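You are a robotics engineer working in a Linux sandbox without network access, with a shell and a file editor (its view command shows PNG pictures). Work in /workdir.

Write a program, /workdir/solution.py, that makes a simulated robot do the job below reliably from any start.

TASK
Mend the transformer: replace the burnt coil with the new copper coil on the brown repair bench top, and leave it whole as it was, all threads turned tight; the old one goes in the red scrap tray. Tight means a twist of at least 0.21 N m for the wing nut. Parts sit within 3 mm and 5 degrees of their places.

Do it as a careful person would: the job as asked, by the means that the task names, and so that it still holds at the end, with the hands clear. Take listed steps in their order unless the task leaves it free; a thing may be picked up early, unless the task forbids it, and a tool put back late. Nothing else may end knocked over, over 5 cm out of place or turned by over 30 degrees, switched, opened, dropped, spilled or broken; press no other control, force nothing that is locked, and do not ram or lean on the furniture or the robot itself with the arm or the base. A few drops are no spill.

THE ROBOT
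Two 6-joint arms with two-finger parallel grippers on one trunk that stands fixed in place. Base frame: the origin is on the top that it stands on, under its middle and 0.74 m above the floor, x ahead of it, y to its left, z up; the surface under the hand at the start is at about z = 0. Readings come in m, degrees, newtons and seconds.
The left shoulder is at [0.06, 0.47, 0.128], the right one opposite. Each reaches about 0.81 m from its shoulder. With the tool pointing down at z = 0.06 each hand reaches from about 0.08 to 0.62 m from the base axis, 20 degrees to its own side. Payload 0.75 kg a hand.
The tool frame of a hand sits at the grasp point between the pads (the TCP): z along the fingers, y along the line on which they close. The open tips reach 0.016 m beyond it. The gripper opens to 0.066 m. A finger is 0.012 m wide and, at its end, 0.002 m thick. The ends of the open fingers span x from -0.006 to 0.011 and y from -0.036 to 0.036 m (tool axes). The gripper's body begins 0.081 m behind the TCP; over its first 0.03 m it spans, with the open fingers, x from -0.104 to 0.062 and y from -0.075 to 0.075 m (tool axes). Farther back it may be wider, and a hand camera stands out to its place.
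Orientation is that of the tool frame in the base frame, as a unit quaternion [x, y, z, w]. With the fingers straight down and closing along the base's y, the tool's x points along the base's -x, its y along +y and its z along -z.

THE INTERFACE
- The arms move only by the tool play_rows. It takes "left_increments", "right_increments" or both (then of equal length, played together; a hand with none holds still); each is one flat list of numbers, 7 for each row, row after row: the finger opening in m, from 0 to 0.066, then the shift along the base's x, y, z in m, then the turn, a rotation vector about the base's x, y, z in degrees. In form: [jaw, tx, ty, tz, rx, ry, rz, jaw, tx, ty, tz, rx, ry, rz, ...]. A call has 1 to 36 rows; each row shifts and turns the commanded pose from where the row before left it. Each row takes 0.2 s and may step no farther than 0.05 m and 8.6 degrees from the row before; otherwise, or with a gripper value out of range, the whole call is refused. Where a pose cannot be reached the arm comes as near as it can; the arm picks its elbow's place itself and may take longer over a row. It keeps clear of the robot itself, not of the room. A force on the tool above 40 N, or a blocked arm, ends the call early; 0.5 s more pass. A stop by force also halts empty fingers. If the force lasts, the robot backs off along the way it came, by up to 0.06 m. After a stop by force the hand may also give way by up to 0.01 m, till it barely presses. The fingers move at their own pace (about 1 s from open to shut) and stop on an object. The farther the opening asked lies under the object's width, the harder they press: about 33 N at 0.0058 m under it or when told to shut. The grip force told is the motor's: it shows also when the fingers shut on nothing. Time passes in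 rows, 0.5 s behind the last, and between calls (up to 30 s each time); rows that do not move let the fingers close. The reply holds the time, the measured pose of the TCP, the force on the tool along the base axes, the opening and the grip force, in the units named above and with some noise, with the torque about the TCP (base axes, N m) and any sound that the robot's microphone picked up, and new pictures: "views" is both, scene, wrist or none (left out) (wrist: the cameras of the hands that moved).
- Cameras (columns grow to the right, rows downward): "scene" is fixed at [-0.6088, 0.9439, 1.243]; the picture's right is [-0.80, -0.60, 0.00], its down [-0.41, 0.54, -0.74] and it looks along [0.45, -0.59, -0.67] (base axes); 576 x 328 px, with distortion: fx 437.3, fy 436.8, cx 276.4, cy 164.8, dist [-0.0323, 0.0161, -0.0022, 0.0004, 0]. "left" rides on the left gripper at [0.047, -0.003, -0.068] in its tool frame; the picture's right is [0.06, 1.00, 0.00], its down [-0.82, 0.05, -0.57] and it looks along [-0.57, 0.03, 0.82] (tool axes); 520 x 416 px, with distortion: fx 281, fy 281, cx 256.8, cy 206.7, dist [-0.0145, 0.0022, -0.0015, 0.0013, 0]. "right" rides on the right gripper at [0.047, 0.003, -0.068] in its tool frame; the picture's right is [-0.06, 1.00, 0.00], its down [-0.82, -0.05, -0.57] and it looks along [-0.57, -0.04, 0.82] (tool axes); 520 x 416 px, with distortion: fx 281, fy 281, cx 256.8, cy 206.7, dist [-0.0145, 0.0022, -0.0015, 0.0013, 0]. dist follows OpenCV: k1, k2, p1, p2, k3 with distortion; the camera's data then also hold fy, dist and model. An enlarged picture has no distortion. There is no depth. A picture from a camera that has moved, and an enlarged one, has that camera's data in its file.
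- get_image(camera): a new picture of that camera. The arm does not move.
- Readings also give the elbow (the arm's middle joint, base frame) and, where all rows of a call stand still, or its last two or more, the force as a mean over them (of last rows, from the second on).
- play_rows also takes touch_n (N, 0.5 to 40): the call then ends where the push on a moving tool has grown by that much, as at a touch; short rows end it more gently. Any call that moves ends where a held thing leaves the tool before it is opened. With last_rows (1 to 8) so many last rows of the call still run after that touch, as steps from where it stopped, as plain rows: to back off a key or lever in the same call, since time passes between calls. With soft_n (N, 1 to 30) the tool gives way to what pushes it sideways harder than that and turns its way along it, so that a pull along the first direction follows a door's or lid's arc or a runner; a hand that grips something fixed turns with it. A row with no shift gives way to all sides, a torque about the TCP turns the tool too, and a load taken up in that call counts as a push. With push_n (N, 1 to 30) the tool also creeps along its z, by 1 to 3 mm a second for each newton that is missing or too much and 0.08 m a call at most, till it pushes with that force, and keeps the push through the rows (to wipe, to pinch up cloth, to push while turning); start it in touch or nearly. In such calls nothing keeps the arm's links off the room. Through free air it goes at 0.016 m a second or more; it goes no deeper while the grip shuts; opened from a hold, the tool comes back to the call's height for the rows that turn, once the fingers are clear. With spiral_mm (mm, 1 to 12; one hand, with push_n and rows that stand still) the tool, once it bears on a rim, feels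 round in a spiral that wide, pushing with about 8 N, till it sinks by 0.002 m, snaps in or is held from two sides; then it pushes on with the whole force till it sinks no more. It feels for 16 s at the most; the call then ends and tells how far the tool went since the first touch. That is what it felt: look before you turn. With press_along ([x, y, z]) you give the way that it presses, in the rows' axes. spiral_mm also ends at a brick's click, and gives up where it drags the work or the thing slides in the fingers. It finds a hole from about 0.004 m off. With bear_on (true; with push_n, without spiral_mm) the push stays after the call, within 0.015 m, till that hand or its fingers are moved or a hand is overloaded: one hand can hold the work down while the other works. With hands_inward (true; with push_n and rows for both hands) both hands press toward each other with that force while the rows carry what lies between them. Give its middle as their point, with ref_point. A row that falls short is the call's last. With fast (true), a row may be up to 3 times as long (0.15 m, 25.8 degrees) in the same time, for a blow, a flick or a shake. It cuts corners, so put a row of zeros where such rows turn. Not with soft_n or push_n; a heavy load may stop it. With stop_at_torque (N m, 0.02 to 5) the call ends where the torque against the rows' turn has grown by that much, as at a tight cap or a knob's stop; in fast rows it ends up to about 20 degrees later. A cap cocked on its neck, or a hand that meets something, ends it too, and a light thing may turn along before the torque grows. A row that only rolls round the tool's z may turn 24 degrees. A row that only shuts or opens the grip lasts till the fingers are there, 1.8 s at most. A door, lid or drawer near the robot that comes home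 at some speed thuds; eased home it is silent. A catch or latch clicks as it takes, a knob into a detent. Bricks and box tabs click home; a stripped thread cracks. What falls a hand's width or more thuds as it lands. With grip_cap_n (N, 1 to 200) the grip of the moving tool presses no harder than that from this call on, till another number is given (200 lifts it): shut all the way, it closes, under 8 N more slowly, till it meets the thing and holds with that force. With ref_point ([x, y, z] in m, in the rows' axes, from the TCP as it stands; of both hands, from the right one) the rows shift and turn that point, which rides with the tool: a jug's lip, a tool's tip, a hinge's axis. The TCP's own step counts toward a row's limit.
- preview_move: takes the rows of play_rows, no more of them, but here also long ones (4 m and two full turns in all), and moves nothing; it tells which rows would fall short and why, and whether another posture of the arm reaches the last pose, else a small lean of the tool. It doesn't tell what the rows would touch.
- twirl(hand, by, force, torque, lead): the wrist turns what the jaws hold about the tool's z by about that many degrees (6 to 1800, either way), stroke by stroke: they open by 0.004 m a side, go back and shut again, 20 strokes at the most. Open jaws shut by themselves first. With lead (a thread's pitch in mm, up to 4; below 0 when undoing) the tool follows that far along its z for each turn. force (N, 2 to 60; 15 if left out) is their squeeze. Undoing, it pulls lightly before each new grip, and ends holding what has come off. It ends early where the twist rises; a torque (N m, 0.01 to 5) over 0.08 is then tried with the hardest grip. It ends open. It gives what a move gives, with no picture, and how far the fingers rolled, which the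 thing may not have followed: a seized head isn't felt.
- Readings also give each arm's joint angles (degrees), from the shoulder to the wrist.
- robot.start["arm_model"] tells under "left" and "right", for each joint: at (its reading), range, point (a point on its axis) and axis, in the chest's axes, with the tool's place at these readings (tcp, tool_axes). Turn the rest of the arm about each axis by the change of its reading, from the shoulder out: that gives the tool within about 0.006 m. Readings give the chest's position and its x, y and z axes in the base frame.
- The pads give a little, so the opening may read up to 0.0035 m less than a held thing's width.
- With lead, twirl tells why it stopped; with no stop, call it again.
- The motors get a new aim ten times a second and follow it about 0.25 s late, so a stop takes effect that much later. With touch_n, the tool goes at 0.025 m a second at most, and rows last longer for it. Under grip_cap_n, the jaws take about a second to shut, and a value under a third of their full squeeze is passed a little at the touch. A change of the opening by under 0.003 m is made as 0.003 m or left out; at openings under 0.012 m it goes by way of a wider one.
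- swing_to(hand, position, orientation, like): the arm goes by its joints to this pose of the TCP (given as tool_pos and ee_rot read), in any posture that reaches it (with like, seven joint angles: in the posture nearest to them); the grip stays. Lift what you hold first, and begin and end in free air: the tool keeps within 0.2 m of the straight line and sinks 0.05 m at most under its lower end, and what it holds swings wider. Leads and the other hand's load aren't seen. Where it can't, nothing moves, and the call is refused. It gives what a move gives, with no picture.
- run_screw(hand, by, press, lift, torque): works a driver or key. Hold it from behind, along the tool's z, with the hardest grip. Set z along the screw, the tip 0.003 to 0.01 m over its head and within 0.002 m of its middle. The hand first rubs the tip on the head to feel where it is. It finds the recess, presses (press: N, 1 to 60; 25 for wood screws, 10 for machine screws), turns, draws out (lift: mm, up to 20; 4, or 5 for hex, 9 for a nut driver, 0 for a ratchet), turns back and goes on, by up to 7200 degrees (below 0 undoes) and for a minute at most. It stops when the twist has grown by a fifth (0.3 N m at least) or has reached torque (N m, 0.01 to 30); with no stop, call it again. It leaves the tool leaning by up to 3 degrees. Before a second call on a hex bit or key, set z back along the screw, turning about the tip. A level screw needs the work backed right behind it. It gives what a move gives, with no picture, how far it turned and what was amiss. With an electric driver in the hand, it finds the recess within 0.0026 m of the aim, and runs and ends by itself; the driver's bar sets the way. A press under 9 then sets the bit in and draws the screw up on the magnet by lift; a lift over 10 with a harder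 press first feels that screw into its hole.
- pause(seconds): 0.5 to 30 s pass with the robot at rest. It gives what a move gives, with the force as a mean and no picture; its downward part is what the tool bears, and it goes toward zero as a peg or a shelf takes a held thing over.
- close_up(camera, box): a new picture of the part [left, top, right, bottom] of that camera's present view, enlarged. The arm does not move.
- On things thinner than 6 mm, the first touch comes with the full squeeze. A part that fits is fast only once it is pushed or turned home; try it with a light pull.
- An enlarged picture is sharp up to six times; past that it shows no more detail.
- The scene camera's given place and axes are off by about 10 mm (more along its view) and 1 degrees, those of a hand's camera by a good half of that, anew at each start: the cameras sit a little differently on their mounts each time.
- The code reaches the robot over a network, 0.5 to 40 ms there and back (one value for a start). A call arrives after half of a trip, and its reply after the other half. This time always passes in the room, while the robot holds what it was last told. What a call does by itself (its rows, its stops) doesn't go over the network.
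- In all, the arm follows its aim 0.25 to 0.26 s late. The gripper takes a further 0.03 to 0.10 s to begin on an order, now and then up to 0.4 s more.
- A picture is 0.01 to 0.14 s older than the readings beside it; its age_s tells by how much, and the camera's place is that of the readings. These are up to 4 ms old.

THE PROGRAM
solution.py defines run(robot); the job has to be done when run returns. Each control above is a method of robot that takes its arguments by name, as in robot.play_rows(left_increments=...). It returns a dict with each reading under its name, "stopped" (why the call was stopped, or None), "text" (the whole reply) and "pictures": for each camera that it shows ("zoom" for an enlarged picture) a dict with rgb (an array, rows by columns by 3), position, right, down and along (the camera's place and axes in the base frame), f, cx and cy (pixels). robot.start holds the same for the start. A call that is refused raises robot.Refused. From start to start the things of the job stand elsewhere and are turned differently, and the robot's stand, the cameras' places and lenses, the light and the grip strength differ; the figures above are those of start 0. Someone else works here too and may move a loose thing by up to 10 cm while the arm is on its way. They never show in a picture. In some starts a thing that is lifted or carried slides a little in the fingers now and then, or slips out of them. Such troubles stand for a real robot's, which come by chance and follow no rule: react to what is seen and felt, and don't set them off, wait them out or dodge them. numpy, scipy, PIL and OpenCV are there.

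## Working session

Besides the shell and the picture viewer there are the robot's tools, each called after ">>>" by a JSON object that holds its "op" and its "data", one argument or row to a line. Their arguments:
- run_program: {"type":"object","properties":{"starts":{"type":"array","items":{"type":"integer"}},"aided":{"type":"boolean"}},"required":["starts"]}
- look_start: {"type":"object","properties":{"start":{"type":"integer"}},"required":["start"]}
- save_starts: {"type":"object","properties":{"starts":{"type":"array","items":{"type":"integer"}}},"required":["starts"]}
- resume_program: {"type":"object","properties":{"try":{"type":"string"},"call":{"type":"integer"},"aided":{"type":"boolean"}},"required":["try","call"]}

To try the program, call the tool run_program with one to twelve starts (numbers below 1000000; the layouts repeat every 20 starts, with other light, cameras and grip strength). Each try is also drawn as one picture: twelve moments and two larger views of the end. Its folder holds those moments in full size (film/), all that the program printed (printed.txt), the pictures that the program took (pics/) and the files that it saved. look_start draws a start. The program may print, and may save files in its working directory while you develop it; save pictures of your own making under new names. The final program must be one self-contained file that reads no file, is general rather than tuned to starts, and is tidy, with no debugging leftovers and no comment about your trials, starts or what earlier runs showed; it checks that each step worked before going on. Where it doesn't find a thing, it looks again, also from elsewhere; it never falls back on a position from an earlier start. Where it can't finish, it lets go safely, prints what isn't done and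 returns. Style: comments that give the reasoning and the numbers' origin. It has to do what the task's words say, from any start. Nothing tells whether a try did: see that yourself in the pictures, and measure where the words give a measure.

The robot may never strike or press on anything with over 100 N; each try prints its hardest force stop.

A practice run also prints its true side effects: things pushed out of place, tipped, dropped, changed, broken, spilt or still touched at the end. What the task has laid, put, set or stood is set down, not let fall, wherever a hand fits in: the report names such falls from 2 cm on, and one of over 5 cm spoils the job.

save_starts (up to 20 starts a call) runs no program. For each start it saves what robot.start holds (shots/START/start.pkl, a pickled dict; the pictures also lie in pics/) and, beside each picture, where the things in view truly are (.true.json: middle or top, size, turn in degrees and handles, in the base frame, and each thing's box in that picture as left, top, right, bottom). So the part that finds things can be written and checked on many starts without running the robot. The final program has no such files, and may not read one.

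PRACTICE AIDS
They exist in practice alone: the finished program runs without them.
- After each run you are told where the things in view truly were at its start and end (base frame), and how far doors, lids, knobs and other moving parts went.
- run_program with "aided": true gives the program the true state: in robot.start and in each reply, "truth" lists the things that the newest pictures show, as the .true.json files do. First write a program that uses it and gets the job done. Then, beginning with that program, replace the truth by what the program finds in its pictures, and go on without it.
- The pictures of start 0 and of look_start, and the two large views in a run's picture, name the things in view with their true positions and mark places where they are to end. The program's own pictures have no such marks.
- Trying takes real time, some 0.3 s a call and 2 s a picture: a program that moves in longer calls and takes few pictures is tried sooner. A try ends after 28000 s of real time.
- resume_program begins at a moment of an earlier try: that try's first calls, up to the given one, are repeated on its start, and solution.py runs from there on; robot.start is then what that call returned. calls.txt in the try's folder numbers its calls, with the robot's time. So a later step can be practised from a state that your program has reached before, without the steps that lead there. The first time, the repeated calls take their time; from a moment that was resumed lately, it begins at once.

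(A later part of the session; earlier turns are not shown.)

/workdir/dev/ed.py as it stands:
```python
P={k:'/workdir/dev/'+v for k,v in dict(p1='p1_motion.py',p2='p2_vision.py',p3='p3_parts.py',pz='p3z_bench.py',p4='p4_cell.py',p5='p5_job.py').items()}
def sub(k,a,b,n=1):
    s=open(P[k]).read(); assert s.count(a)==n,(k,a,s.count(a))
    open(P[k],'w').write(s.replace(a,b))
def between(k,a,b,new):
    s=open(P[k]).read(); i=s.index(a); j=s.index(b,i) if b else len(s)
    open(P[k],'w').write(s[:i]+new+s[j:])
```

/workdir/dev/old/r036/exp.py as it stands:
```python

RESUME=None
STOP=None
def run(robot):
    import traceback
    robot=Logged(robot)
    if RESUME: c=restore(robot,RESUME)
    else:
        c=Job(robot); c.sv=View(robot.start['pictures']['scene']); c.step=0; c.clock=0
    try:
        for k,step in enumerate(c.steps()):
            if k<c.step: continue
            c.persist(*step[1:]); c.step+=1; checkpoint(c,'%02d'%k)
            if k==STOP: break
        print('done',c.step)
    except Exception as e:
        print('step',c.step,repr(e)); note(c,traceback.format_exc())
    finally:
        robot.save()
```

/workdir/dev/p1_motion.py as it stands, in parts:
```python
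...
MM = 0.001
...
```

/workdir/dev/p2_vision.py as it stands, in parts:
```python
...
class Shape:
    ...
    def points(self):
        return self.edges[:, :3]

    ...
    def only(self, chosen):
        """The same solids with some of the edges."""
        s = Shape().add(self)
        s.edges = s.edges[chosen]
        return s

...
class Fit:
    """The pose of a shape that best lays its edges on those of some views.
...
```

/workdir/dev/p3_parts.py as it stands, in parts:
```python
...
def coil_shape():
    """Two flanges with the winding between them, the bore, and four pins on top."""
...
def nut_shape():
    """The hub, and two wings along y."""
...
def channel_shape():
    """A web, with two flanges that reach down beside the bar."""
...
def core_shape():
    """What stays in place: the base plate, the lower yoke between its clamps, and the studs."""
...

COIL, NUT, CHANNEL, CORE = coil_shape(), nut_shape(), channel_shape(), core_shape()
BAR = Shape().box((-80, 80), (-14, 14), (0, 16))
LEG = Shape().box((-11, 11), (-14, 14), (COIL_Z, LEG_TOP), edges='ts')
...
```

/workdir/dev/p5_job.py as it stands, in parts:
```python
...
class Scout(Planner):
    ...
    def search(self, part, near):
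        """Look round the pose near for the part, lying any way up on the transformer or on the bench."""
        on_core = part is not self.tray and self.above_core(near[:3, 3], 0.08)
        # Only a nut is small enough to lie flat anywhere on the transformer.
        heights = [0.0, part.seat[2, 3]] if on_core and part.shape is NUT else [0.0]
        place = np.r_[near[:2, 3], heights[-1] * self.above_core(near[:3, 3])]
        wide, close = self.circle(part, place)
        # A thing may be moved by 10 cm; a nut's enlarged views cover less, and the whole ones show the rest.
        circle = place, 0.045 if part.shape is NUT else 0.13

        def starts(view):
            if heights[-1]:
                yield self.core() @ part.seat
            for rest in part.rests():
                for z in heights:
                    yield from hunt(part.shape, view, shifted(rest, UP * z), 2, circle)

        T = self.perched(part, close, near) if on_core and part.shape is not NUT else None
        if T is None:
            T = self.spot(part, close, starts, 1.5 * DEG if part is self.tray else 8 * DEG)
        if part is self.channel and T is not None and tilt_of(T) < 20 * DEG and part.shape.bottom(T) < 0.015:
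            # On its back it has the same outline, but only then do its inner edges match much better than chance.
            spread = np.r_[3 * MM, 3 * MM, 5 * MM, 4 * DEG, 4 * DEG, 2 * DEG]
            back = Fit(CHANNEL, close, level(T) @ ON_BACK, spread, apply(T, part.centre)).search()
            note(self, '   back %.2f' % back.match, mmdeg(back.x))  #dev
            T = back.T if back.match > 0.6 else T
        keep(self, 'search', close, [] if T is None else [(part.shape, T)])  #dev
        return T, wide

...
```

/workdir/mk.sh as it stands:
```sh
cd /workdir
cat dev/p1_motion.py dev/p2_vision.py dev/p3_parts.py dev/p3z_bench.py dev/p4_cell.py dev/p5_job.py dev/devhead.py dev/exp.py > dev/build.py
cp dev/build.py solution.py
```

```bash
cd /workdir; sed -n 560,850p dev/p5_job.py
```

```text
        fit = max(fits, key=lambda f: f.match)
        note(self, '   see %s %.2f n%d (%d)' % (part.name, fit.match, fit.count, len(fits)), mmdeg(fit.x), *([] if part.fitted is None else ['off seat', mmdeg(gap(part.seat, inv(self.core()) @ fit.T))]))  #dev
        keep(self, 'see', views, [(part.shape, fit.T)] + ([] if part.fitted is None else [(self.assembly(part), self.core())]))  #dev
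        if fit.match < part.least:
            raise Missing(part)
        if part is self.new and part.fitted is None and self.upset(views, fit.T, 0.15):
            part.T = fit.T @ END_FOR_END
            raise Crooked(hand)
        if part.fitted is None:
            part.T = fit.T
        elif part.shape is NUT:
            part.fitted = pose([*part.seat[:2, 3], self.gauge(views, fit.T)], rz(yaw_of(inv(self.core()) @ fit.T)))
        else:
            part.fitted = inv(self.core()) @ fit.T

    def gauge(self, views, T):
        """The height of a nut seen at T, from how far the stud's end stands out of it: that is good to 0.1 mm."""
        height = (inv(self.core()) @ T)[2, 3]
        for view in views:
            view.cover = Shape().add(NUT, T)
        spread = spread_along(T, np.r_[0.05 * MM, 0.05 * MM, 1.2 * MM, [0.01 * DEG] * 3])
        end = Fit(STUD_END, views, T @ pose(UP * (STUD_TOP * MM - height)), spread).search()
        note(self, '   gauge %.2f n%d %.2f' % (end.match, end.count, 15.13 - (inv(T) @ end.T)[2, 3] / MM))  #dev
        # The stud's end stands 15.13 mm above the underside of a nut that is home.
        return (NUT_Z + 15.13) * MM - (inv(T) @ end.T)[2, 3] if end.match > 0.4 else height

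    def see_load(self, hand, core=False):
        """Look how the part sits in the hand and, if asked, where the transformer is under it. Returns the view."""
        hand.check_grip()
        part = hand.held
        views = hand.inspect(part, hand.tool() @ part.in_hand)
        fit = hand.learn_load(views)
        note(self, '   load %.2f n%d' % (fit.match, fit.count), mmdeg(fit.x), 'in hand', mmdeg(gap(part.grip(), (HALF_TURN if part.in_hand[1, 1] < 0 else np.eye(4)) @ inv(part.in_hand))))  #dev
        keep(self, 'load', views, [(self.assembly(), self.core())], hand)  #dev
        if core:
            if not fit.good:
                raise Crooked(hand)
            self.see_core(hand, views)
        return views[0]


# ---------------------------------------------------------------- handling

class Fitter(Scout):
    """Takes parts up, lays them down and fits them."""

    def holder(self, part):
        return next((hand for hand in self.hands if hand.held is part), None)

    def over(self, part, T, margin):
        """The tool's pose T raised, in the plane of its pads, till the fingers are this far over the part."""
        up = UP - T[2, 1] * T[:3, 1]
        top = apply(self.where(part), part.corners)[:, 2].max()
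        return shifted(T, up * (top + margin - apply(T, [PAD, 0, TIPS])[2]) / up[2])

    def take(self, hand, part, grip):
        """Come down on the part, with two looks on the way in case it has been moved, and lift it."""
        hand.jaw = part.opening
        self.fly(hand, self.over(part, self.where(part) @ grip, 0.037), SAFE + 0.03)
        self.see(hand, part)
        stopped = hand.place(self.over(part, self.where(part) @ grip, 0.012),
                             tol=1.5 * MM, tol_z=3 * MM, tilt=1.5 * DEG, yaw=1.5 * DEG)
        self.see(hand, part)
        goal = self.where(part) @ grip
        # No fingertip may be sent below what the part lies on.
        floor = part.shape.bottom(self.where(part)) + 1.5 * MM
        goal = shifted(goal, UP * max(floor - apply(goal, hand_points(part.opening))[:, 2].min(), 0))
        stopped = stopped or hand.place(goal, tol=0.9 * MM, tol_z=1.3 * MM)
        arrived = stopped in (None, SHORT) and apart(goal, hand.tool()) < 4 * MM
        if arrived and part.shape is NUT and tilt_of(self.where(part)) > 45 * DEG:
            # One wing of a lying nut is flat on the bench, so the fingertips have to be there too.
            self.press(hand, 4 * MM, 3)
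            hand.relax()
        # The full squeeze comes at 5.8 mm under the width; the pads then read up to 3.5 mm less than that width.
        width = np.ptp(part.shape.points @ grip[:3, 1])
        if arrived:
            hand.grip(width - 9 * MM)
        note(self, 'gripped', part.name, stopped, hand.width, hand.squeeze, mmdeg(gap(goal, hand.tool())))  #dev
        if not arrived or not width - 5 * MM < hand.width < width + 2 * MM:
            part.missed.append(goal)
            self.let_go(hand, part)
            raise Missing(part)
        self.lift(hand, part)

    def push(self, hand, part, tool, stroke):
        """Push a part with the fingertips out of a place on the bench that is too tight for a grip."""
        hand.jaw = PUSHING
        self.fly(hand, self.over(part, part.T @ tool, 0.025), SAFE + 0.03)
        self.see(hand, part)
        # If the part stays where it is, another way is tried next time.
        part.missed.append(part.T @ tool)
        if not hand.place(shifted(part.T @ tool, UP * 0.015), tol=2 * MM, tol_z=3 * MM, tilt=2 * DEG, yaw=2 * DEG):
            # From one side the part's height is seen badly, so the bench is felt for.
            self.press(hand, 5 * MM)
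            hand.relax()
            hand.dip(-5 * MM)
            start = hand.tool()
            hand.move(shifted(start, stroke), step=0.005)
            note(self, 'pushed', mmdeg(gap(start, hand.tool())), hand.force)  #dev
            part.T = shifted(part.T, hand.tool()[:3, 3] - start[:3, 3])
            hand.move(shifted(hand.tool(), -stroke / np.linalg.norm(stroke) * 8 * MM), step=0.005)
        hand.move(self.over(part, hand.tool(), 0.015), step=0.008)
        hand.jaw = OPEN

    def swing(self, hand, part, grip, path, rest):
        """Raise a long part by one end till it hangs, and lay it down along the path."""
        self.take(hand, part, grip)
        firm = hand.jaw
        # 1 mm under its width gives some 6 N, which bears its weight but lets it swivel between the pads.
        hand.grip(hand.width - 1 * MM)
        note(self, 'light', hand.width, hand.squeeze)  #dev
        hand.move(path[0], step=0.012)
        note(self, 'hangs', hand.width, hand.squeeze, hand.force); snap(self, 'hang%d' % self.clock, path[0][:3, 3] - UP * 0.08, 4)  #dev
        hand.grip(firm)
        hand.check_grip()
        hand.move(*path[1:-1], shifted(path[-1], UP * 0.008), step=0.012)
        note(self, 'laid', hand.width, hand.squeeze, hand.force); snap(self, 'laid%d' % self.clock, rest[:3, 3], 4)  #dev
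        self.press(hand)
        part.T = rest
        self.let_go(hand, part)

    def free(self, part, goal):
        """Bring a part that cannot be taken as it lies on the bench into the open."""
        on_bench = part.shape.bottom(self.where(part)) < 0.015
        plan = on_bench and self.choose(part, self.swings(part) if part.long else self.pushes(part, goal))
        if not plan:
            raise Failed('no hand can get at the %s' % part.name)
        hand, tool, way = plan
        if part.long:
            self.swing(hand, part, tool, *way)
        else:
            self.push(hand, part, tool, way)

    def fetch(self, part, goal=None):
        """Take up a part that is to go to the goal. Returns the hand that holds it."""
        hand = self.holder(part)
        if hand is None:
            plan = self.choose(part, self.grips(part, self.where(part), goal))
            if plan is None:
                self.free(part, goal)
                raise Missing(part)
            hand, grip, makeshift = plan
            self.take(hand, part, grip)
            part.missed, part.detours = [], (part.detours + 1) * makeshift
            if makeshift:
                raise Crooked(hand)
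        return hand

    def lift(self, hand, part):
        """Raise the part in the jaws slowly and straight up, until it is clear of its guide."""
        T = self.where(part)
        rise = 0.03 if part.fitted is None else max(part.entry - T[2, 3], 0) + 0.012
        part.in_hand = inv(hand.tool()) @ T
        part.fitted, part.T, part.moved = None, None, True
        hand.hold(part)
        hand.check_grip()
        start = hand.tool()  #dev
        hand.move(shifted(hand.tool(), UP * rise), step=0.006)
        note(self, 'lifted', mmdeg(gap(start, hand.tool())), 'F', hand.force)  #dev
        self.see_load(hand)

    def carry(self, hand, T):
        """Bring the held part to T, its foot higher than the studs on the way."""
        goal = T @ inv(hand.held.in_hand)
        self.fly(hand, goal, SAFE + goal[2, 3] - T[2, 3])

    def press(self, hand, step=8 * MM, most=6):
        """Lower the hand until it, or what it holds, rests."""
        for _ in range(most):
            height = hand.tool()[2, 3]  #dev
            went = hand.dip(step, rows=3)
            note(self, '   dip from %.1f went %.1f' % (height / MM, went / MM), hand.force)  #dev
            if went < 0.3 * step:
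                break
        if hand.held:
            hand.check_grip()

    def let_go(self, hand, part):
        hand.hold(None)
        hand.relax()
        hand.grip(part.opening)
        hand.move(self.over(part, hand.tool(), 0.015), step=0.008)

    def set_down(self, hand, spot):
        """Lower the held part on the spot till it rests, let go, and look where it is."""
        part = hand.held
        self.carry(hand, shifted(spot @ part.landing(inv(part.in_hand))[0], UP * 0.04))
        self.see_load(hand)
        touch, rest = part.landing(inv(part.in_hand))
        hand.place(shifted(spot @ touch, UP * 0.008) @ inv(part.in_hand),
                   tol=4 * MM, tol_z=3 * MM, tilt=1.5 * DEG, yaw=3 * DEG)
        self.press(hand)
        part.T = hand.tool() @ part.in_hand @ inv(touch) @ rest
        self.let_go(hand, part)
        self.see(hand, part)

    def park(self, hand):
        """Lay the held part on a place that is seen to be free just before."""
        part = hand.held
        for _ in range(4):
            grip = inv(part.in_hand)
            landing = part.landing(grip)[0] @ grip
            spots = [spot for _, spot in self.parking(hand, part, grip)]
            spot = next((spot for spot in spots if hand.can_work_at(spot @ landing)), spots[0])
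            note(self, 'parking', part.name, '#%d' % [s is spot for s in spots].index(True), mmdeg(gap(np.eye(4), spot)))  #dev
            # The load would hide the place from straight above it.
            tool = spot @ landing
            above = down(tool[:3, 3] + UP * SAFE, heading_of(tool))
            beside = sorted((above @ pose([x, y, 0]) for x in (0, 0.04) for y in (-0.09, 0.09)),
                            key=lambda T: self.effort(hand, part, T))
            self.fly(hand, next(filter(hand.can_work_at, beside), above), above[2, 3])
            P = apply(spot, part.footprint(0.015))
            other, bare = self.see_load(hand).cluttered(P)
            note(self, '   free?', other.sum(), bare.sum(), len(P))  #dev
            # A few odd points may be glints or the edges of shadows.
            if other.sum() <= 0.15 * bare.sum():
                break
            self.bench.block(P[other], 0.07)
        self.set_down(hand, spot)

    def fit_on(self, hand):
        """Set the held part on its seat; it stays in the jaws."""
        part = hand.held
        seat = self.core() @ part.seat
        if part.shape is NUT:
            # The wrist is wound up, ready for the first stroke.
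            seat = inv(self.core()) @ self.facing(hand, seat, inv(part.in_hand), np.pi / 2)
        else:
            seat = inv(self.core()) @ self.best_way(hand, part, seat, inv(part.in_hand))[1]
        # The part may be off by half of its play of 1 mm, at its ends too.
        yaw = 0.5 * MM / (part.size[0] / 2)
        bounds = [0.5 * MM, 0.5 * MM, 2.5 * MM, 1.5 * DEG, 1.5 * DEG, 1.4 * yaw]

        def over(z, aside=(0, 0), turn=0.0):
            return self.core() @ pose([seat[0, 3] + aside[0], seat[1, 3] + aside[1], z], seat) @ at(0, turn=turn)

        def bring(T, tol, yaw=yaw):
            hand.place(T @ inv(part.in_hand), tol=tol, yaw=yaw, point=part.in_hand[:3, 3])

        # A long part hides the transformer under it, so the hand takes its bearings with the part held crosswise.
        high = max(part.entry, STUD_TOP * MM * part.long) + 0.01
        self.carry(hand, over(high, turn=45 * DEG * part.long))
        self.see_load(hand, core=True)
        if part.long:
            bring(over(high, turn=-45 * DEG), 2 * MM, yaw=5 * DEG)
            self.see_load(hand, core=True)
            bring(over(high), 1 * MM)
        # Line it up just over its guide and try; if it will not go in, try all round. The channel's end is
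        # seen at so low an angle that its place along its length is the least sure, so it gets longer steps.
        steps = np.array([2 if part is self.channel else 1, 1]) * MM
        for aside in steps * [(0, 0), (1, 0), (-1, 0), (0, 0), (2, 0), (-2, 0), (0, 1), (0, -1)]:
            for _ in range(3):
                bring(over(part.entry + 3.5 * MM, aside), 0.35 * MM)
                self.see_load(hand, core=part is not self.channel)
                error = gap(hand.tool() @ part.in_hand, over(part.entry + 3.5 * MM, aside))
                note(self, 'align', mmdeg(error))  #dev
                if np.all(np.abs(error) < bounds):
                    break
            if self.enters(hand):
                break
        else:
            raise Crooked(hand)
        if part.shape is NUT:
            # It is pressed lightly on the start of the thread.
            height = (inv(self.core()) @ hand.tool() @ part.in_hand)[2, 3]
            hand.dip(max(height - (THREAD_TOP - 1.5) * MM, 0.5 * MM), rows=2)
            part.fitted = inv(self.core()) @ over(THREAD_TOP * MM)
        else:
            hand.move(over(seat[2, 3] + 2 * MM) @ inv(part.in_hand), step=0.005)
            note(self, 'down', mmdeg(gap(over(seat[2, 3]), hand.tool() @ part.in_hand)), hand.force)  #dev
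            self.press(hand)
            part.fitted = seat
        note(self, 'rests', mmdeg(gap(over(seat[2, 3]), hand.tool() @ part.in_hand)))  #dev

    def enters(self, hand):
        """Lower the held part softly from just over its guide. Tells whether it went on; if not, it is raised again."""
        part = hand.held
        before = part.in_hand
        hand.dip(11 * MM, rows=4)
        if part.long:
            self.see_load(hand)
        # Caught at one end, a long part swivels between the pads while its middle goes on down.
        now = inv(self.core()) @ hand.tool() @ part.in_hand
        caught = min(abs(gap(before, part.in_hand)[4]), abs(now[2, 0])) * part.size[0] / 2
        note(self, 'entered', (part.entry - now[2, 3] - caught) / MM, caught / MM, hand.force)  #dev
        if part.entry - now[2, 3] - caught > 3 * MM:
            return True
        hand.dip(-6 * MM)
        if part.long and abs(part.in_hand[2, 0]) > np.sin(12 * DEG):
            raise Crooked(hand)
        return False
```

```bash
cd /workdir; sed -n 850,1122p dev/p5_job.py
```

```text
        return False

    @staticmethod
    def seated(part):
        """Whether the part is within the task's 3 mm of its seat, at its ends too: 2.1 mm each way come to that."""
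        if part.fitted is None:
            return False
        off = inv(part.seat) @ part.fitted
        along, across, up = np.abs(off[:3, 3]) + np.abs([0, off[1, 0], off[2, 0]]) * part.size[0] / 2
        return along < 2.1 * MM and across < 2.1 * MM and up < 3 * MM


# ---------------------------------------------------------------- the wing nuts
#
# The fingers spin a free nut by its wing tips, half a turn a stroke. The true tool axis is off the
# wrist's, and the arm drifts as it rolls, so the hand centres itself by sight before each stroke.

class Turner(Fitter):
    """Turns the wing nuts. A way of 1 undoes, one of -1 tightens."""

    # Openings that give the full squeeze on the wing tips (33 mm) and on the hub (13 mm).
    ON_WINGS, ON_HUB = 0.025, 0.004

    @staticmethod
    def rise(nut):
        """How far the nut is above its seat."""
        return nut.fitted[2, 3] - nut.seat[2, 3]

    @staticmethod
    def turned(nut, turn):
        nut.fitted = pose(UP * PITCH * turn / (2 * np.pi)) @ nut.fitted @ pose(R=rz(turn))

    def meet(self, hand, nut, twist, hub=False):
        """Look at the nut and stand ready, at its wing tips or across its hub, with about this twist of the wrist."""
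        self.see(hand, nut)
        # At the hub, the fingertips stay 3 mm above the nut's underside.
        grip = down(UP * (TIPS + 3 * MM), np.pi / 2) if hub else nut.grip()
        goal = self.facing(hand, self.where(nut), grip, twist) @ grip
        turn = hand.polar(goal)[2] - hand.twist()
        if abs(turn) > 1 * DEG:
            hand.rows(hand.roll_rows(turn, nut.opening))
        tol, tol_z = (0.8 * MM, 1.0 * MM) if hub else (1.0 * MM, 1.5 * MM)
        hand.place(goal, tol=tol, tol_z=tol_z, tilt=1.5 * DEG, yaw=2.5 * DEG)
        note(self, '   met %.1f' % (turn / DEG), mmdeg(gap(goal, hand.tool())))  #dev

    def go_to_nut(self, nut, twist):
        """Bring the nearer hand to the wing tips of a nut on its stud. Returns that hand."""
        hand = self.nearest(self.where(nut))
        self.use(hand)
        hand.jaw = nut.opening
        if np.linalg.norm(gap(hand.tool(), self.where(nut))[:2]) > 0.01:
            goal = self.facing(hand, self.where(nut), nut.grip(), twist) @ nut.grip()
            self.fly(hand, shifted(goal, UP * 0.028), SAFE + 0.02)
        self.meet(hand, nut, twist)
        return hand

    def stroke(self, hand, nut, way, most=np.inf):
        """Grip the wing tips and turn, following the thread, till the wrist is a quarter turn past its middle."""
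        start = hand.twist()
        turn = np.clip(way * np.pi / 2 - start, -most, most)
        rows = hand.roll_rows(turn, self.ON_WINGS)
        lead = np.r_[0, 0, 0, PITCH * turn / (2 * np.pi) / len(rows), 0, 0, 0]
        stopped = hand.rows([np.r_[self.ON_WINGS, np.zeros(6)]] + [row + lead for row in rows])
        self.turned(nut, hand.twist() - start)
        note(self, 'stroke %.0f' % (turn / DEG), stopped, 'w', hand.width, 'F', hand.force, 'T', hand.torque[2])  #dev
        return stopped

    def regrip(self, hand, nut, way):
        """Open, roll back and stand ready at the wing tips again."""
        back = -way * np.pi / 2
        hand.rows([np.r_[nut.opening, np.zeros(6)]] + hand.roll_rows(back - hand.twist(), nut.opening))
        self.meet(hand, nut, back)

    def wrench(self, nut, way, most, torque=np.inf):
        """Pinch the hub, so that the fingers' flanks drive the wings, and turn. Tells whether the torque was reached.

        This bears far more twist than the grip on the wing tips, which holds by friction alone.
        """
        hand = self.go_to_nut(nut, -way * 70 * DEG)
        self.meet(hand, nut, -way * 70 * DEG, hub=True)
        hand.grip(self.ON_HUB)
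        start, felt = hand.twist(), [0.0, 0.0]
        end = way * min(way * start + most, 150 * DEG)
        for _ in range(88):
            if way * (end - hand.twist()) < 5 * DEG or np.mean(felt[-2:]) >= torque:
                break
            # The steps shrink as the torque nears, so that it is not passed by much and the thread stays whole.
            step = (15 if way > 0 else np.clip((torque - felt[-1]) * 25, 1.5, 6)) * DEG
            at_rest = [np.r_[self.ON_HUB, np.zeros(6)]] * 2
            stopped = hand.rows(hand.roll_rows(way * step, self.ON_HUB, 8 * DEG) + at_rest)
            # The torque is told twice, by its noisy reading and by how far the last joint lags.
            lag = abs(hand.ik(hand.command, hand.q)[5] - hand.q[5])
            felt.append((abs(hand.torque[2]) + lag * hand.STIFFNESS[5]) / 2)
            if stopped:
                break
        note(self, 'wrench %.0f' % ((hand.twist() - start) / DEG), np.array(felt[2:]), hand.width)  #dev
        # The fingers turn by some 20 degrees before they meet the wings.
        self.turned(nut, hand.twist() - start - way * 20 * DEG)
        hand.relax()
        hand.grip(nut.opening)
        return np.mean(felt[-2:]) >= torque

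    def unscrew(self, nut):
        """Break the nut loose, spin it until it comes up with a light pull, and lift it off."""
        if not nut.moved and self.rise(nut) < 0.3 * MM:
            self.wrench(nut, 1, 130 * DEG)
        hand = self.go_to_nut(nut, -np.pi / 2)
        # The thread holds for 6 mm, that is 12 strokes; the pulls begin three strokes early.
        for _ in range(30):
            stopped = self.stroke(hand, nut, 1)
            if not stopped and self.rise(nut) > 4.5 * MM:
                before = hand.command
                rose = -hand.dip(-7 * MM)
                note(self, '   tug', rose / MM, hand.force)  #dev
                if rose > 3.5 * MM:
                    nut.fitted = pose(UP * rose) @ nut.fitted
                    self.lift(hand, nut)
                    return
                hand.aim([before])
            self.regrip(hand, nut, 1)
        raise Failed('the %s does not come off' % nut.name)

    def screw_on(self, nut):
        """Set the nut on its stud, unless it is there, and spin it down until it is seen to be nearly home."""
        if nut.fitted is None:
            hand = self.fetch(nut, self.core() @ nut.seat)
            self.fit_on(hand)
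            hand.hold(None)
        else:
            hand = self.go_to_nut(nut, np.pi / 2)
        for _ in range(30):
            left = (self.rise(nut) - 0.1 * MM) / PITCH * 2 * np.pi
            if left < 15 * DEG:
                return
            self.stroke(hand, nut, -1, left)
            self.regrip(hand, nut, -1)
        raise Failed('the %s does not go down' % nut.name)

    def tighten(self, nut, torque):
        """Turn the nut to this torque. That counts only where it is home, and not jammed on the way."""
        for _ in range(5):
            if nut.fitted is None or self.rise(nut) > 0.8 * MM:
                self.screw_on(nut)
            if self.wrench(nut, -1, 2 * np.pi, torque) and self.rise(nut) < 0.8 * MM:
                return
        raise Failed('the %s does not get tight' % nut.name)


# ---------------------------------------------------------------- the job

class Job(Turner):
    """The steps. Each looks at how things stand first, so that it can be begun again after a mishap."""

    # The torque that is felt includes up to 0.15 N m of the wrist's friction. So 0.47 leaves half as
    # much again as the task's 0.21, and 0.42 is enough to check a nut without driving it much further.
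    TIGHT, STILL_TIGHT = 0.47, 0.42

    def steps(self):
        """The job, step by step: what is to be done, the method that does it and its arguments."""
        yield 'find the transformer', self.begin
        yield 'find the burnt coil, the new one and the scrap tray', self.survey
        for part in (*self.nuts, self.channel, self.bar):
            yield 'take off the ' + part.name, self.lay_aside, part
        yield 'put the burnt coil in the scrap tray', self.scrap, self.burnt
        for part in (self.new, self.bar, self.channel):
            yield 'fit the ' + part.name, self.install, part
        for nut in self.nuts:
            yield 'screw on the ' + nut.name, self.screw_on, nut
        for nut in reversed(self.nuts):
            yield 'tighten the ' + nut.name, self.tighten, nut, self.TIGHT
        # Drawing down one end of the channel can ease the other.
        yield 'check the ' + self.nuts[1].name, self.tighten, self.nuts[1], self.STILL_TIGHT
        yield 'take the hands clear', self.finish

    def begin(self):
        # Nothing is known yet of what stands beside the fingers, so they go straight up before anything else.
        for hand in self.hands:
            hand.sync()
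            hand.go(shifted(hand.T, [0, 0, 0.03]), shifted(hand.T, [-0.02, 0, 0.04]), step=0.015)
        self.find_core()

    def lay_aside(self, part):
        if part.fitted is not None and part.shape is NUT:
            self.unscrew(part)
        elif not self.holder(part) and self.above_core(self.where(part)[:3, 3], 0.02):
            self.fetch(part)
        if self.holder(part):
            self.park(self.holder(part))

    def scrapped(self, coil):
        """Whether the coil is in the tray: a coil there has its middle 2 cm or more from the walls."""
        if coil.T is None:
            return False
        middle = apply(inv(self.tray.T) @ coil.T, coil.centre)
        return bool(np.all(np.abs(middle[:2]) < self.tray.size[:2] / 2 - 0.02))

    def scrap(self, coil):
        if self.scrapped(coil):
            return
        hand = self.fetch(coil, shifted(self.tray.T, UP * 0.03))

        def in_tray():
            T = pose([*self.tray.T[:2, 3], 4 * MM], rz(hand.polar(self.tray.T)[0]))
            return self.facing(hand, T, inv(coil.in_hand), 0.0)

        # The tray is loose too, so it is looked at before and after, from where all of its rim shows.
        self.carry(hand, shifted(in_tray(), UP * 0.17))
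        self.see(hand, self.tray)
        self.set_down(hand, in_tray())
        self.fly(hand, shifted(hand.tool(), UP * 0.1), 0.0)
        self.see(hand, self.tray)
        if not self.scrapped(coil):
            raise Crooked(hand)

    def install(self, part):
        if self.seated(part):
            return
        hand = self.fetch(part, self.core() @ part.seat)
        self.fit_on(hand)
        self.let_go(hand, part)
        self.see(hand, part)
        if not self.seated(part):
            raise Crooked(hand)

    def finish(self):
        for hand in self.hands:
            self.rest(hand)

    def persist(self, step, *arguments):
        """Do a step; after a mishap, find what has got away, or lay down what is held badly, and begin it again."""
        mishap = None
        for _ in range(12):
            try:
                if isinstance(mishap, Lost):
                    self.find_core()
                elif isinstance(mishap, Missing):
                    self.locate(mishap.args[0], self.where(mishap.args[0]))
                elif isinstance(mishap, Crooked) and mishap.args[0].held:
                    self.park(mishap.args[0])
                return step(*arguments)
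            except MISHAPS as error:
                mishap = error
                note(self, 'MISHAP', type(error).__name__, step.__name__, [getattr(a, 'name', '') for a in error.args])  #dev
        raise Failed('too many mishaps')

    def give_up(self):
        """Lay down what is held, on a free place if that can be done, and take the hands clear."""
        troubles = *TROUBLES, self.robot.Refused
        for hand in self.hands:
            with suppress(*troubles):
                if hand.held:
                    self.park(hand)
            with suppress(*troubles):
                if hand.held:
                    self.press(hand, most=30)
            with suppress(*troubles):
                hand.hold(None)
                hand.relax()
                hand.grip(min(hand.width + 12 * MM, OPEN))
                self.rest(hand)


def run(robot):
    job = Job(robot)
    steps = job.steps()
    for what, *step in steps:
        try:
            job.persist(*step)
        except (*TROUBLES, robot.Refused) as trouble:
            job.give_up()
            print('Stopped: %s.' % trouble, 'Not done:', '; '.join([what] + [later[0] for later in steps]))
            return
    print('The transformer is mended and the burnt coil is in the scrap tray.')
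```

```bash
cd /workdir; sed -n 1,300p dev/p2_vision.py
```

```text
# ---------------------------------------------------------------- shapes

class Shape:
    """A rigid thing as convex solids (they hide what lies behind) and points on its edges.

    A solid is a list of planes (normal, offset). A row of edges holds a point, the edge's direction,
    the normals of its two faces, whether it is smooth (seen only as a silhouette) and its length.
    """

    def __init__(self):
        self.solids = []
        self.edges = np.zeros((0, 14))

    @property
    def points(self):
        return self.edges[:, :3]

    def line(self, a, b, n1, n2, smooth=False):
        a, b = np.asarray(a, float), np.asarray(b, float)
        length = np.linalg.norm(b - a)
        n = max(1, int(round(length / (0.5 * MM))))
        points = a + np.outer((np.arange(n) + 0.5) / n, b - a)
        rest = np.r_[(b - a) / length, n1, n2, smooth, length / n]
        self.edges = np.vstack([self.edges, np.hstack([points, np.tile(rest, (n, 1))])])
        return self

    def ring(self, outline, z, normal):
        """The edges of an outline (mm) on a level face, which show only from that face's side."""
        points = np.c_[outline, np.full(len(outline), z)] * MM
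        for k, point in enumerate(points):
            self.line(points[k - 1], point, normal, normal)
        return self

    def prism(self, outline, z0, z1, T=np.eye(4), smooth=False, edges='tbs', taper=1.0):
        """A convex outline (counter-clockwise, mm) drawn out from z0 to z1, with its top, bottom or side edges."""
        low = np.c_[outline, np.full(len(outline), z0)] * MM
        high = np.c_[np.asarray(outline) * taper, np.full(len(outline), z1)] * MM
        sides = np.cross(np.roll(low, -1, 0) - low, high - low)
        sides /= np.linalg.norm(sides, axis=1)[:, None]
        part = Shape()
        for k in range(len(low)):
            after = (k + 1) % len(low)
            if 't' in edges:
                part.line(high[k], high[after], UP, sides[k])
            if 'b' in edges:
                part.line(low[k], low[after], -UP, sides[k])
            if 's' in edges:
                part.line(low[k], high[k], sides[k - 1], sides[k], smooth)
        normals = np.vstack([sides, UP, -UP])
        part.solids.append(np.c_[normals, np.sum(normals * np.vstack([low, high[0], low[0]]), 1)])
        return self.add(part, T)

    def box(self, x, y, z, **options):
        return self.prism([(x[0], y[0]), (x[1], y[0]), (x[1], y[1]), (x[0], y[1])], *z, **options)

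    def round(self, radius, z0, z1, **options):
        a = np.arange(24) * np.pi / 12
        return self.prism(radius * np.c_[np.cos(a), np.sin(a)], z0, z1, smooth=True, **options)

    def hull(self, points):
        planes = np.unique(ConvexHull(points).equations.round(7), axis=0)
        self.solids.append(planes * [1, 1, 1, -1])
        return self

    def add(self, other, T=np.eye(4), edges=True):
        R = T[:3, :3]
        for planes in other.solids:
            normals = planes[:, :3] @ R.T
            self.solids.append(np.c_[normals, planes[:, 3] + normals @ T[:3, 3]])
        if edges:
            e = other.edges
            self.edges = np.vstack([self.edges, np.hstack(
                [apply(T, e[:, :3]), e[:, 3:6] @ R.T, e[:, 6:9] @ R.T, e[:, 9:12] @ R.T, e[:, 12:]])])
        return self

    def only(self, chosen):
        """The same solids with some of the edges."""
        s = Shape().add(self)
        s.edges = s.edges[chosen]
        return s

    def bottom(self, T):
        """The height of the shape's lowest point at T."""
        return apply(T, self.points)[:, 2].min()

    def hides(self, eye, P, grow=-0.15 * MM):
        """Which of the points P lie behind one of the solids. These shrink a little, to spare their own edges."""
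        hidden = np.zeros(len(P), bool)
        for planes in self.solids:
            beyond = planes[:, :3] @ eye - planes[:, 3] - grow
            rate = (P - eye) @ planes[:, :3].T
            t = -beyond / np.where(np.abs(rate) < 1e-12, 1e-12, rate)
            enter = np.where(rate < 0, t, 0).max(1)
            leave = np.where(rate >= 0, t, 1).min(1)
            hidden |= np.maximum(enter, 0) < np.minimum(leave, 1)
        return hidden


# ---------------------------------------------------------------- pictures

def recent(method):
    """A property that is kept for the last few views only: such images take some megabytes each."""
    return property(lru_cache(5)(method))


class View:
    """A picture without distortion, the pose T of its camera, and a cover of things known to hide parts of it."""

    def __init__(self, picture):
        self.f, self.c = picture['f'], np.array([picture['cx'], picture['cy']])
        rgb = np.ascontiguousarray(picture['rgb'], np.uint8)
        if picture.get('dist') is not None:
            K = np.array([[self.f, 0, self.c[0]], [0, picture.get('fy', self.f), self.c[1]], [0, 0, 1]])
            square = np.array([[self.f, 0, self.c[0]], [0, self.f, self.c[1]], [0, 0, 1]])
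            maps = cv2.initUndistortRectifyMap(K, np.array(picture['dist'], float), None, square,
                                               rgb.shape[1::-1], cv2.CV_32FC1)
            rgb = cv2.remap(rgb, *maps, cv2.INTER_CUBIC, borderMode=cv2.BORDER_REPLICATE)
        self.rgb = rgb
        self.size = np.array(rgb.shape[1::-1])
        axes = np.array([picture['right'], picture['down'], picture['along']], float).T
        self.T = pose(picture['position'], Rot.from_matrix(axes).as_matrix())
        self.cover = Shape()
        # The redness of brown wood, and its doubt until the camera's colour cast is known.
        self.brown = 0.21, 0.1

    def project(self, P):
        C = (np.asarray(P, float) - self.T[:3, 3]) @ self.T[:3, :3]
        return self.f * C[..., :2] / np.maximum(C[..., 2:], 1e-3) + self.c

    def inside(self, uv, margin=3):
        return np.all((uv > margin) & (uv < self.size - 1 - margin), -1)

    def on_bench(self, uv):
        """Where the rays through these pixels meet the level of the bench."""
        uv = np.asarray(uv, float)
        rays = np.concatenate([(uv - self.c) / self.f, np.ones(uv.shape[:-1] + (1,))], -1) @ self.T[:3, :3].T
        return self.T[:3, 3] - rays * (self.T[2, 3] / np.minimum(rays[..., 2:], -1e-3))

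    def sample(self, image, P):
        """The values of an image of this view's size at the points P; zero outside it."""
        uv = self.project(P)
        inside = self.inside(uv, 0) & ((P - self.T[:3, 3]) @ self.T[:3, 2] > 0.02)
        pixel = np.where(inside[..., None], np.round(uv), 0).astype(int)
        return (image[pixel[..., 1], pixel[..., 0]].T * inside.T).T

    def shows(self, P):
        """Which of the points P are in the picture and not behind the cover."""
        return self.sample(self.regions[0], P)

    @recent
    def vivid(self):
        """The picture for finding edges. Olive steel on brown wood differs in hue alone, so hue counts double."""
        smooth = cv2.GaussianBlur(self.rgb.astype(np.float32), (0, 0), 0.7)
        return np.maximum(2 * smooth - smooth.mean(2, keepdims=True), 0)

    @recent
    def colour(self):
        """Log ratios of red to green and of green to blue, which shade hardly alters, and log brightness."""
        r, g, b = np.log(cv2.GaussianBlur(self.rgb.astype(np.float32), (0, 0), 1.4) + 2).transpose(2, 0, 1)
        return np.dstack([r - g, g - b, g])

    @cached_property
    def regions(self):
        """Masks of the pixels that the cover leaves free, and of those that look at the top round the robot."""
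        coarse = self.size // 4
        P = self.on_bench(np.stack(np.meshgrid(*[4 * np.arange(n) + 1.5 for n in coarse]), -1).reshape(-1, 2))
        free = ~self.cover.hides(self.T[:3, 3], P, grow=2 * MM)
        top = free & (np.abs(P[:, 0] - 0.1) < 0.27) & (np.abs(P[:, 1]) < 0.5)
        masks = [np.uint8(mask.reshape(coarse[::-1])) for mask in (free, top)]
        return [cv2.resize(mask, tuple(self.size), interpolation=cv2.INTER_NEAREST) > 0 for mask in masks]

    @cached_property
    def wood(self):
        """The colour of the bench in this picture; a plain brown if too little of it shows."""
        redness, doubt = self.brown
        samples = self.colour[self.regions[1] & (np.abs(self.colour[..., 0] - redness) < doubt)]
        return np.median(samples, 0) if len(samples) > 2000 else np.array([redness, 0.27, 4.9])

    @cached_property
    def bare(self):
        """The pixels that show bare bench: large patches of its hue, in light or in shade."""
        free, top = self.regions
        off = self.colour - self.wood
        like = (np.abs(off[..., 0]) < 0.05) & (np.abs(off[..., 1]) < 0.12) & (np.abs(off[..., 2] + 0.1) < 0.5)
        labels = ndimage.label(ndimage.binary_opening(free & (cv2.medianBlur(np.uint8(like), 5) > 0), iterations=2))[0]
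        return (labels > 0) & (np.bincount(labels[top], minlength=labels.max() + 1)[labels] > 1000)

    def tint(self, P):
        """How much redder, yellower and brighter than the bench the points P are, whatever the light."""
        return np.median(self.sample(self.colour - self.wood, P), 0)

    def cluttered(self, P):
        """Which of the points P show something else than the bench or the cover, and which show the bench."""
        return self.sample(self.regions[0] & ~self.bare, P), self.sample(self.bare, P)

    @recent
    def distance_maps(self):
        """For each of 12 directions, the distance (quarter pixels) to the nearest edge that runs that way."""
        image = np.log(cv2.GaussianBlur(self.vivid, (0, 0), 0.7) + 25)
        gx, gy = cv2.Sobel(image, -1, 1, 0) / 8, cv2.Sobel(image, -1, 0, 1) / 8
        pick = np.argmax(gx ** 2 + gy ** 2, 2)[..., None]
        gx, gy = (np.take_along_axis(g, pick, 2)[..., 0] for g in (gx, gy))
        # An edge takes a change of 3 % a pixel somewhere and 1.2 % all along, which is above the grain.
        edge = cv2.Canny((gx * 4000).astype(np.int16), (gy * 4000).astype(np.int16),
                         0.012 * 4000, 0.03 * 4000, L2gradient=True) > 0
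        angle = np.arctan2(gy, gx)
        others = (np.uint8(~edge | (np.abs(wrap(angle - k * np.pi / 12, np.pi)) > 14 * DEG)) for k in range(12))
        return np.array([np.uint8(4 * np.minimum(cv2.distanceTransform(other, cv2.DIST_L2, 3), 63) + 0.5)
                         for other in others])

    def edge_cost(self, P, D, cut):
        """How far (0 to 1, at cut pixels) edge points P that run along D lie from the picture's edges."""
        uv, normal = self.normals(P, D)
        bins = np.round(np.arctan2(normal[..., 1], normal[..., 0]) * 12 / np.pi).astype(int) % 12
        pixel = np.clip(np.round(uv), 0, self.size - 1).astype(int)
        d = np.minimum(self.distance_maps[bins, pixel[..., 1], pixel[..., 0]] / (4 * cut), 1)
        return np.where(self.inside(uv, 0), d, 0.8)

    def outline(self, shape, T, most=500, whole=False):
        """Evenly spread points, and their directions, on those edges of the shape at T that this view shows."""
        e = shape.edges
        eye = apply(inv(T), self.T[:3, 3])
        ray = eye - e[:, :3]
        face1, face2 = np.sum(ray * e[:, 6:9], 1) > 0, np.sum(ray * e[:, 9:12], 1) > 0
        e = e[np.where(e[:, 12] > 0, face1 != face2, face1 | face2)]
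        P = apply(T, e[:, :3])
        uv = self.project(P)
        wanted = (whole | self.inside(uv)) & ((P - self.T[:3, 3]) @ self.T[:3, 2] > 0.02)
        pixels = np.linalg.norm(self.project(P + e[:, 3:6] @ T[:3, :3].T * e[:, 13:]) - uv, axis=1) * wanted
        step = max(2.5, pixels.sum() / (2 * most))
        e = e[np.diff(np.floor(np.r_[0, np.cumsum(pixels)] / step)) > 0]
        e = e[~shape.hides(eye, e[:, :3])]
        if not whole:
            e = e[~self.cover.hides(self.T[:3, 3], apply(T, e[:, :3]), grow=0.3 * MM)]
        return e[:, :3], e[:, 3:6]

    def normals(self, P, D):
        """The pixels of edge points P that run along D, and the directions across the edges there."""
        uv = self.project(P)
        along = self.project(P + 0.1 * MM * D) - uv
        along /= np.linalg.norm(along, axis=-1, keepdims=True) + 1e-12
        return uv, np.stack([-along[..., 1], along[..., 0]], -1)

    def steps_across(self, uv, normal, reach):
        """The four strongest colour steps across each edge point: offsets (pixels) and merits (0.5 at 5 % a pixel)."""
        s = np.arange(-reach - 2, reach + 3, dtype=np.float32)
        along = np.c_[normal[:, 1], -normal[:, 0]]
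        profile = 0
        for t in (-1.5, 0, 1.5):
            line = ((uv + t * along)[:, None] + s[None, :, None] * normal[:, None]).astype(np.float32)
            profile = profile + cv2.remap(self.vivid, line[..., 0], line[..., 1], cv2.INTER_LINEAR,
                                          borderMode=cv2.BORDER_REPLICATE) / 3
        slope = np.linalg.norm(profile[:, 2:] - profile[:, :-2], axis=2) / 2
        left, mid, right = slope[:, :-2], slope[:, 1:-1], slope[:, 2:]
        contrast = mid / (profile[:, 2:-2].mean(2) + 40)
        merit = np.where((mid > left) & (mid >= right), contrast ** 2 / (contrast ** 2 + 0.05 ** 2), 0)
        # A parabola through three slopes places a step between the pixels.
        offset = s[2:-2] + 0.5 * (left - right) / np.minimum(left - 2 * mid + right, -1e-6)
        top = np.argsort(-merit, 1)[:, :4]
        merit = np.take_along_axis(merit, top, 1)
        return np.where(merit > 0, np.take_along_axis(offset, top, 1), 0), merit


class Fit:
    """The pose of a shape that best lays its edges on those of some views.

    The pose is the guess, shifted and turned about the pivot by six numbers x (base axes); spread
    gives the doubt about them, as standard deviations or as a covariance. The match is the share of
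    the shape's outline that has a clear edge under it. Some edges are always too faint, and clutter
    gives a third or so by chance, so the limits that are set on it lie round one half.
    """

    def __init__(self, shape, views, guess, spread, pivot=None):
        self.shape, self.views, self.guess = shape, views, guess
        self.pivot = guess[:3, 3] if pivot is None else np.asarray(pivot, float)
        spread = np.asarray(spread, float)
        self.prior = np.diag(spread ** 2) if spread.ndim == 1 else spread
        self.weight = np.linalg.inv(self.prior)
        self.x = np.zeros(6)
        self.cov, self.match, self.count = self.prior, 0.0, 0

    @property
    def T(self):
        R = rot(self.x[3:])
        return pose(self.pivot + self.x[:3] - R @ self.pivot, R) @ self.guess

    def search(self, number=1500, best=3):
        """Draw a swarm of poses from the doubt, breed it toward the pictures' edges and refine the best few."""
        rng = np.random.default_rng(0)
        root = np.linalg.cholesky(self.prior)
        sets = []
        for view in self.views:
            P, D = view.outline(self.shape, self.guess, most=220 // len(self.views))
            if len(P) > 5:
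                sets.append((view, apply(self.guess, P) - self.pivot, D @ self.guess[:3, :3].T))
        if not sets:
            return self
```

```bash
cd /workdir; cat > /tmp/e1.py <<'EOF'
from ed import *
sub('p3', """COIL, NUT, CHANNEL, CORE = coil_shape(), nut_shape(), channel_shape(), core_shape()
""", """COIL, NUT, TROUGH, CORE = coil_shape(), nut_shape(), channel_shape(), core_shape()
# The long edges inside the channel tell that it lies on its back, but they are too faint to fit it by.
CHANNEL = TROUGH.only((np.abs(TROUGH.edges[:, 3]) < 0.5) | (np.abs(TROUGH.points[:, 1]) > 16 * MM))
""")
sub('p5', "back = Fit(CHANNEL, close,", "back = Fit(TROUGH, close,")
sub('p5', "T = back.T if back.match > 0.6 else T", "T = back.T if back.match > 0.57 else T")
EOF
cd dev; PYTHONPATH=. python3 /tmp/e1.py; cd ..; cp dev/exp_fail.py dev/exp.py; sh mk.sh; python3 -c "import solution"; cat dev/devhead.py | head -80
```

```text
import sys,pickle,os,io,time,gzip; sys.path.insert(0,'/workdir/dev')
from logwrap import Logged
np.set_printoptions(precision=2,suppress=True,linewidth=200)
def draw(view,items,k=1):
    im=cv2.resize(view.rgb[:,:,::-1],None,fx=k,fy=k,interpolation=cv2.INTER_CUBIC)
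    for i,(shape,T) in enumerate(items):
        P,D=view.outline(shape,T,most=300)
        for u in view.project(apply(T,P)): cv2.circle(im,tuple(np.round(((u+0.5)*k-0.5)*16).astype(int)),10,[(255,0,0),(0,255,0),(255,0,255),(0,255,255)][i%4],-1,cv2.LINE_AA,4)
    return im
def mmdeg(x): return np.r_[x[:3]/MM,x[3:]/DEG]
def snap(c,name,point,times=6):
    v=c.sv; half=v.size/times/2; m=np.clip(v.project(point),half,v.size-half)
    r=c.call('close_up',camera='scene',box=[float(x) for x in np.r_[m-half,m+half]]); cv2.imwrite(name+'.jpg',r['pictures']['zoom']['rgb'][:,:,::-1])
def truth(c,name):
    r=c.call('get_image',camera='scene')
    return [(t['centre'],t['yaw'],t['tilt']) for t in r['truth'] if t['name']==name]
class _P(pickle.Pickler):
    def persistent_id(s,o):
        if isinstance(o,Logged): return 'robot'
        if isinstance(o,(Shape,type)) or type(o).__name__=='function':
            for k,v in globals().items():
                if v is o and not k.startswith('_') and (isinstance(o,Shape) or getattr(o,'__module__',None)==Cell.__module__): return k
class _U(pickle.Unpickler):
    def persistent_load(s,k): return s.robot if k=='robot' else globals()[k]
def checkpoint(c,name):
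    c.ncalls=c.robot.base+len(c.robot.log)-1
    room,c.bench.room=c.bench.room,None
    with gzip.open('ck_%s.pkl'%name,'wb') as f: _P(f).dump(c)
    c.bench.room=room
    note(c,'== checkpoint',name,'call',c.ncalls)
def restore(robot,path):
    u=_U(gzip.open(path,'rb')); u.robot=robot; c=u.load(); robot.base=c.ncalls; return c
def note(c,*a):
    with open('notes.txt','a') as f: print('[%d %.0f]'%(c.robot.base+len(c.robot.log)-1,c.clock),*a,file=f)
def keep(c,name,views,items,hand=None):
    n=c.robot.base+len(c.robot.log)-1
    items=[(s if any(s is x for x in (COIL,NUT,CHANNEL,BAR,TRAY)) else (c.bar.fitted is None,[(p.shape,p.fitted) for p in c.parts if p.fitted is not None]),T) for s,T in items]
    if hand is not None and hand.held is not None: items=items+[(hand.held.shape,hand.tool()@hand.held.in_hand)]
    with open('v%04d_%s.pkl'%(n,name),'wb') as f: _P(f).dump(([(cv2.imencode('.jpg',v.rgb,[cv2.IMWRITE_JPEG_QUALITY,93,cv2.IMWRITE_JPEG_SAMPLING_FACTOR,cv2.IMWRITE_JPEG_SAMPLING_FACTOR_444])[1],v.f,v.c,v.T,v.cover.solids[:4],v.brown) for v in views],items, hand and (hand.tool(),hand.width)))
```

>>> {"op": "resume_program", "data": {
  "try": "068_start7",
  "call": 621,
  "aided": true
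}}

```text
start 7: the program ran to its end; ended at 1085 s after 111 calls; force stops 1, the hardest at 48 N; side effects: trafo clamp was dropped, not set down; trafo yoke was dropped, not set down; picture: runs/069_start7/film.png
truly, at the start (base frame, m): copper coil middle [0.205, 0.015, 0.056], turned -90.0 degrees; copper coil middle [0.097, -0.31, 0.03], turned 82.0 degrees; copper coil middle [0.205, -0.095, 0.056], turned -90.0 degrees; laminated bar middle [0.205, -0.04, 0.088], turned -90.0 degrees; clamp channel middle [0.205, -0.04, 0.093], turned -90.0 degrees; wing nut middle [0.205, 0.046, 0.107], turned -90.0 degrees; wing nut middle [0.205, -0.126, 0.107], turned -90.0 degrees; burnt coil middle [0.205, -0.04, 0.056], turned -90.0 degrees; red scrap tray top [0.235, 0.235, 0.004], turned -90.0 degrees; leaflet middle [0.436, -0.092, 0.133], turned -101.0 degrees; transformer core middle [0.205, -0.04, 0.057], turned -90.0 degrees; red scrap tray middle [0.235, 0.235, 0.015], turned -90.0 degrees
truly, at the end (base frame, m): copper coil middle [0.205, 0.015, 0.056], turned -90.0 degrees; copper coil middle [0.205, -0.04, 0.056], turned 90.0 degrees; copper coil middle [0.205, -0.095, 0.056], turned -90.0 degrees; laminated bar middle [0.205, -0.04, 0.088], turned -89.0 degrees; clamp channel middle [0.205, -0.041, 0.094], turned -90.0 degrees; wing nut middle [0.078, -0.176, 0.009], turned -4.0 degrees; burnt coil middle [0.237, 0.236, 0.034], turned -54.0 degrees; red scrap tray top [0.235, 0.235, 0.004], turned -90.0 degrees; transformer core middle [0.205, -0.04, 0.057], turned -90.0 degrees; leaflet middle [0.436, -0.092, 0.133], turned -101.0 degrees; red scrap tray middle [0.235, 0.235, 0.015], turned -90.0 degrees; yellow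 wound tooth middle [-0.065, -0.3, 0.034], turned -84.0 degrees
done 10
```

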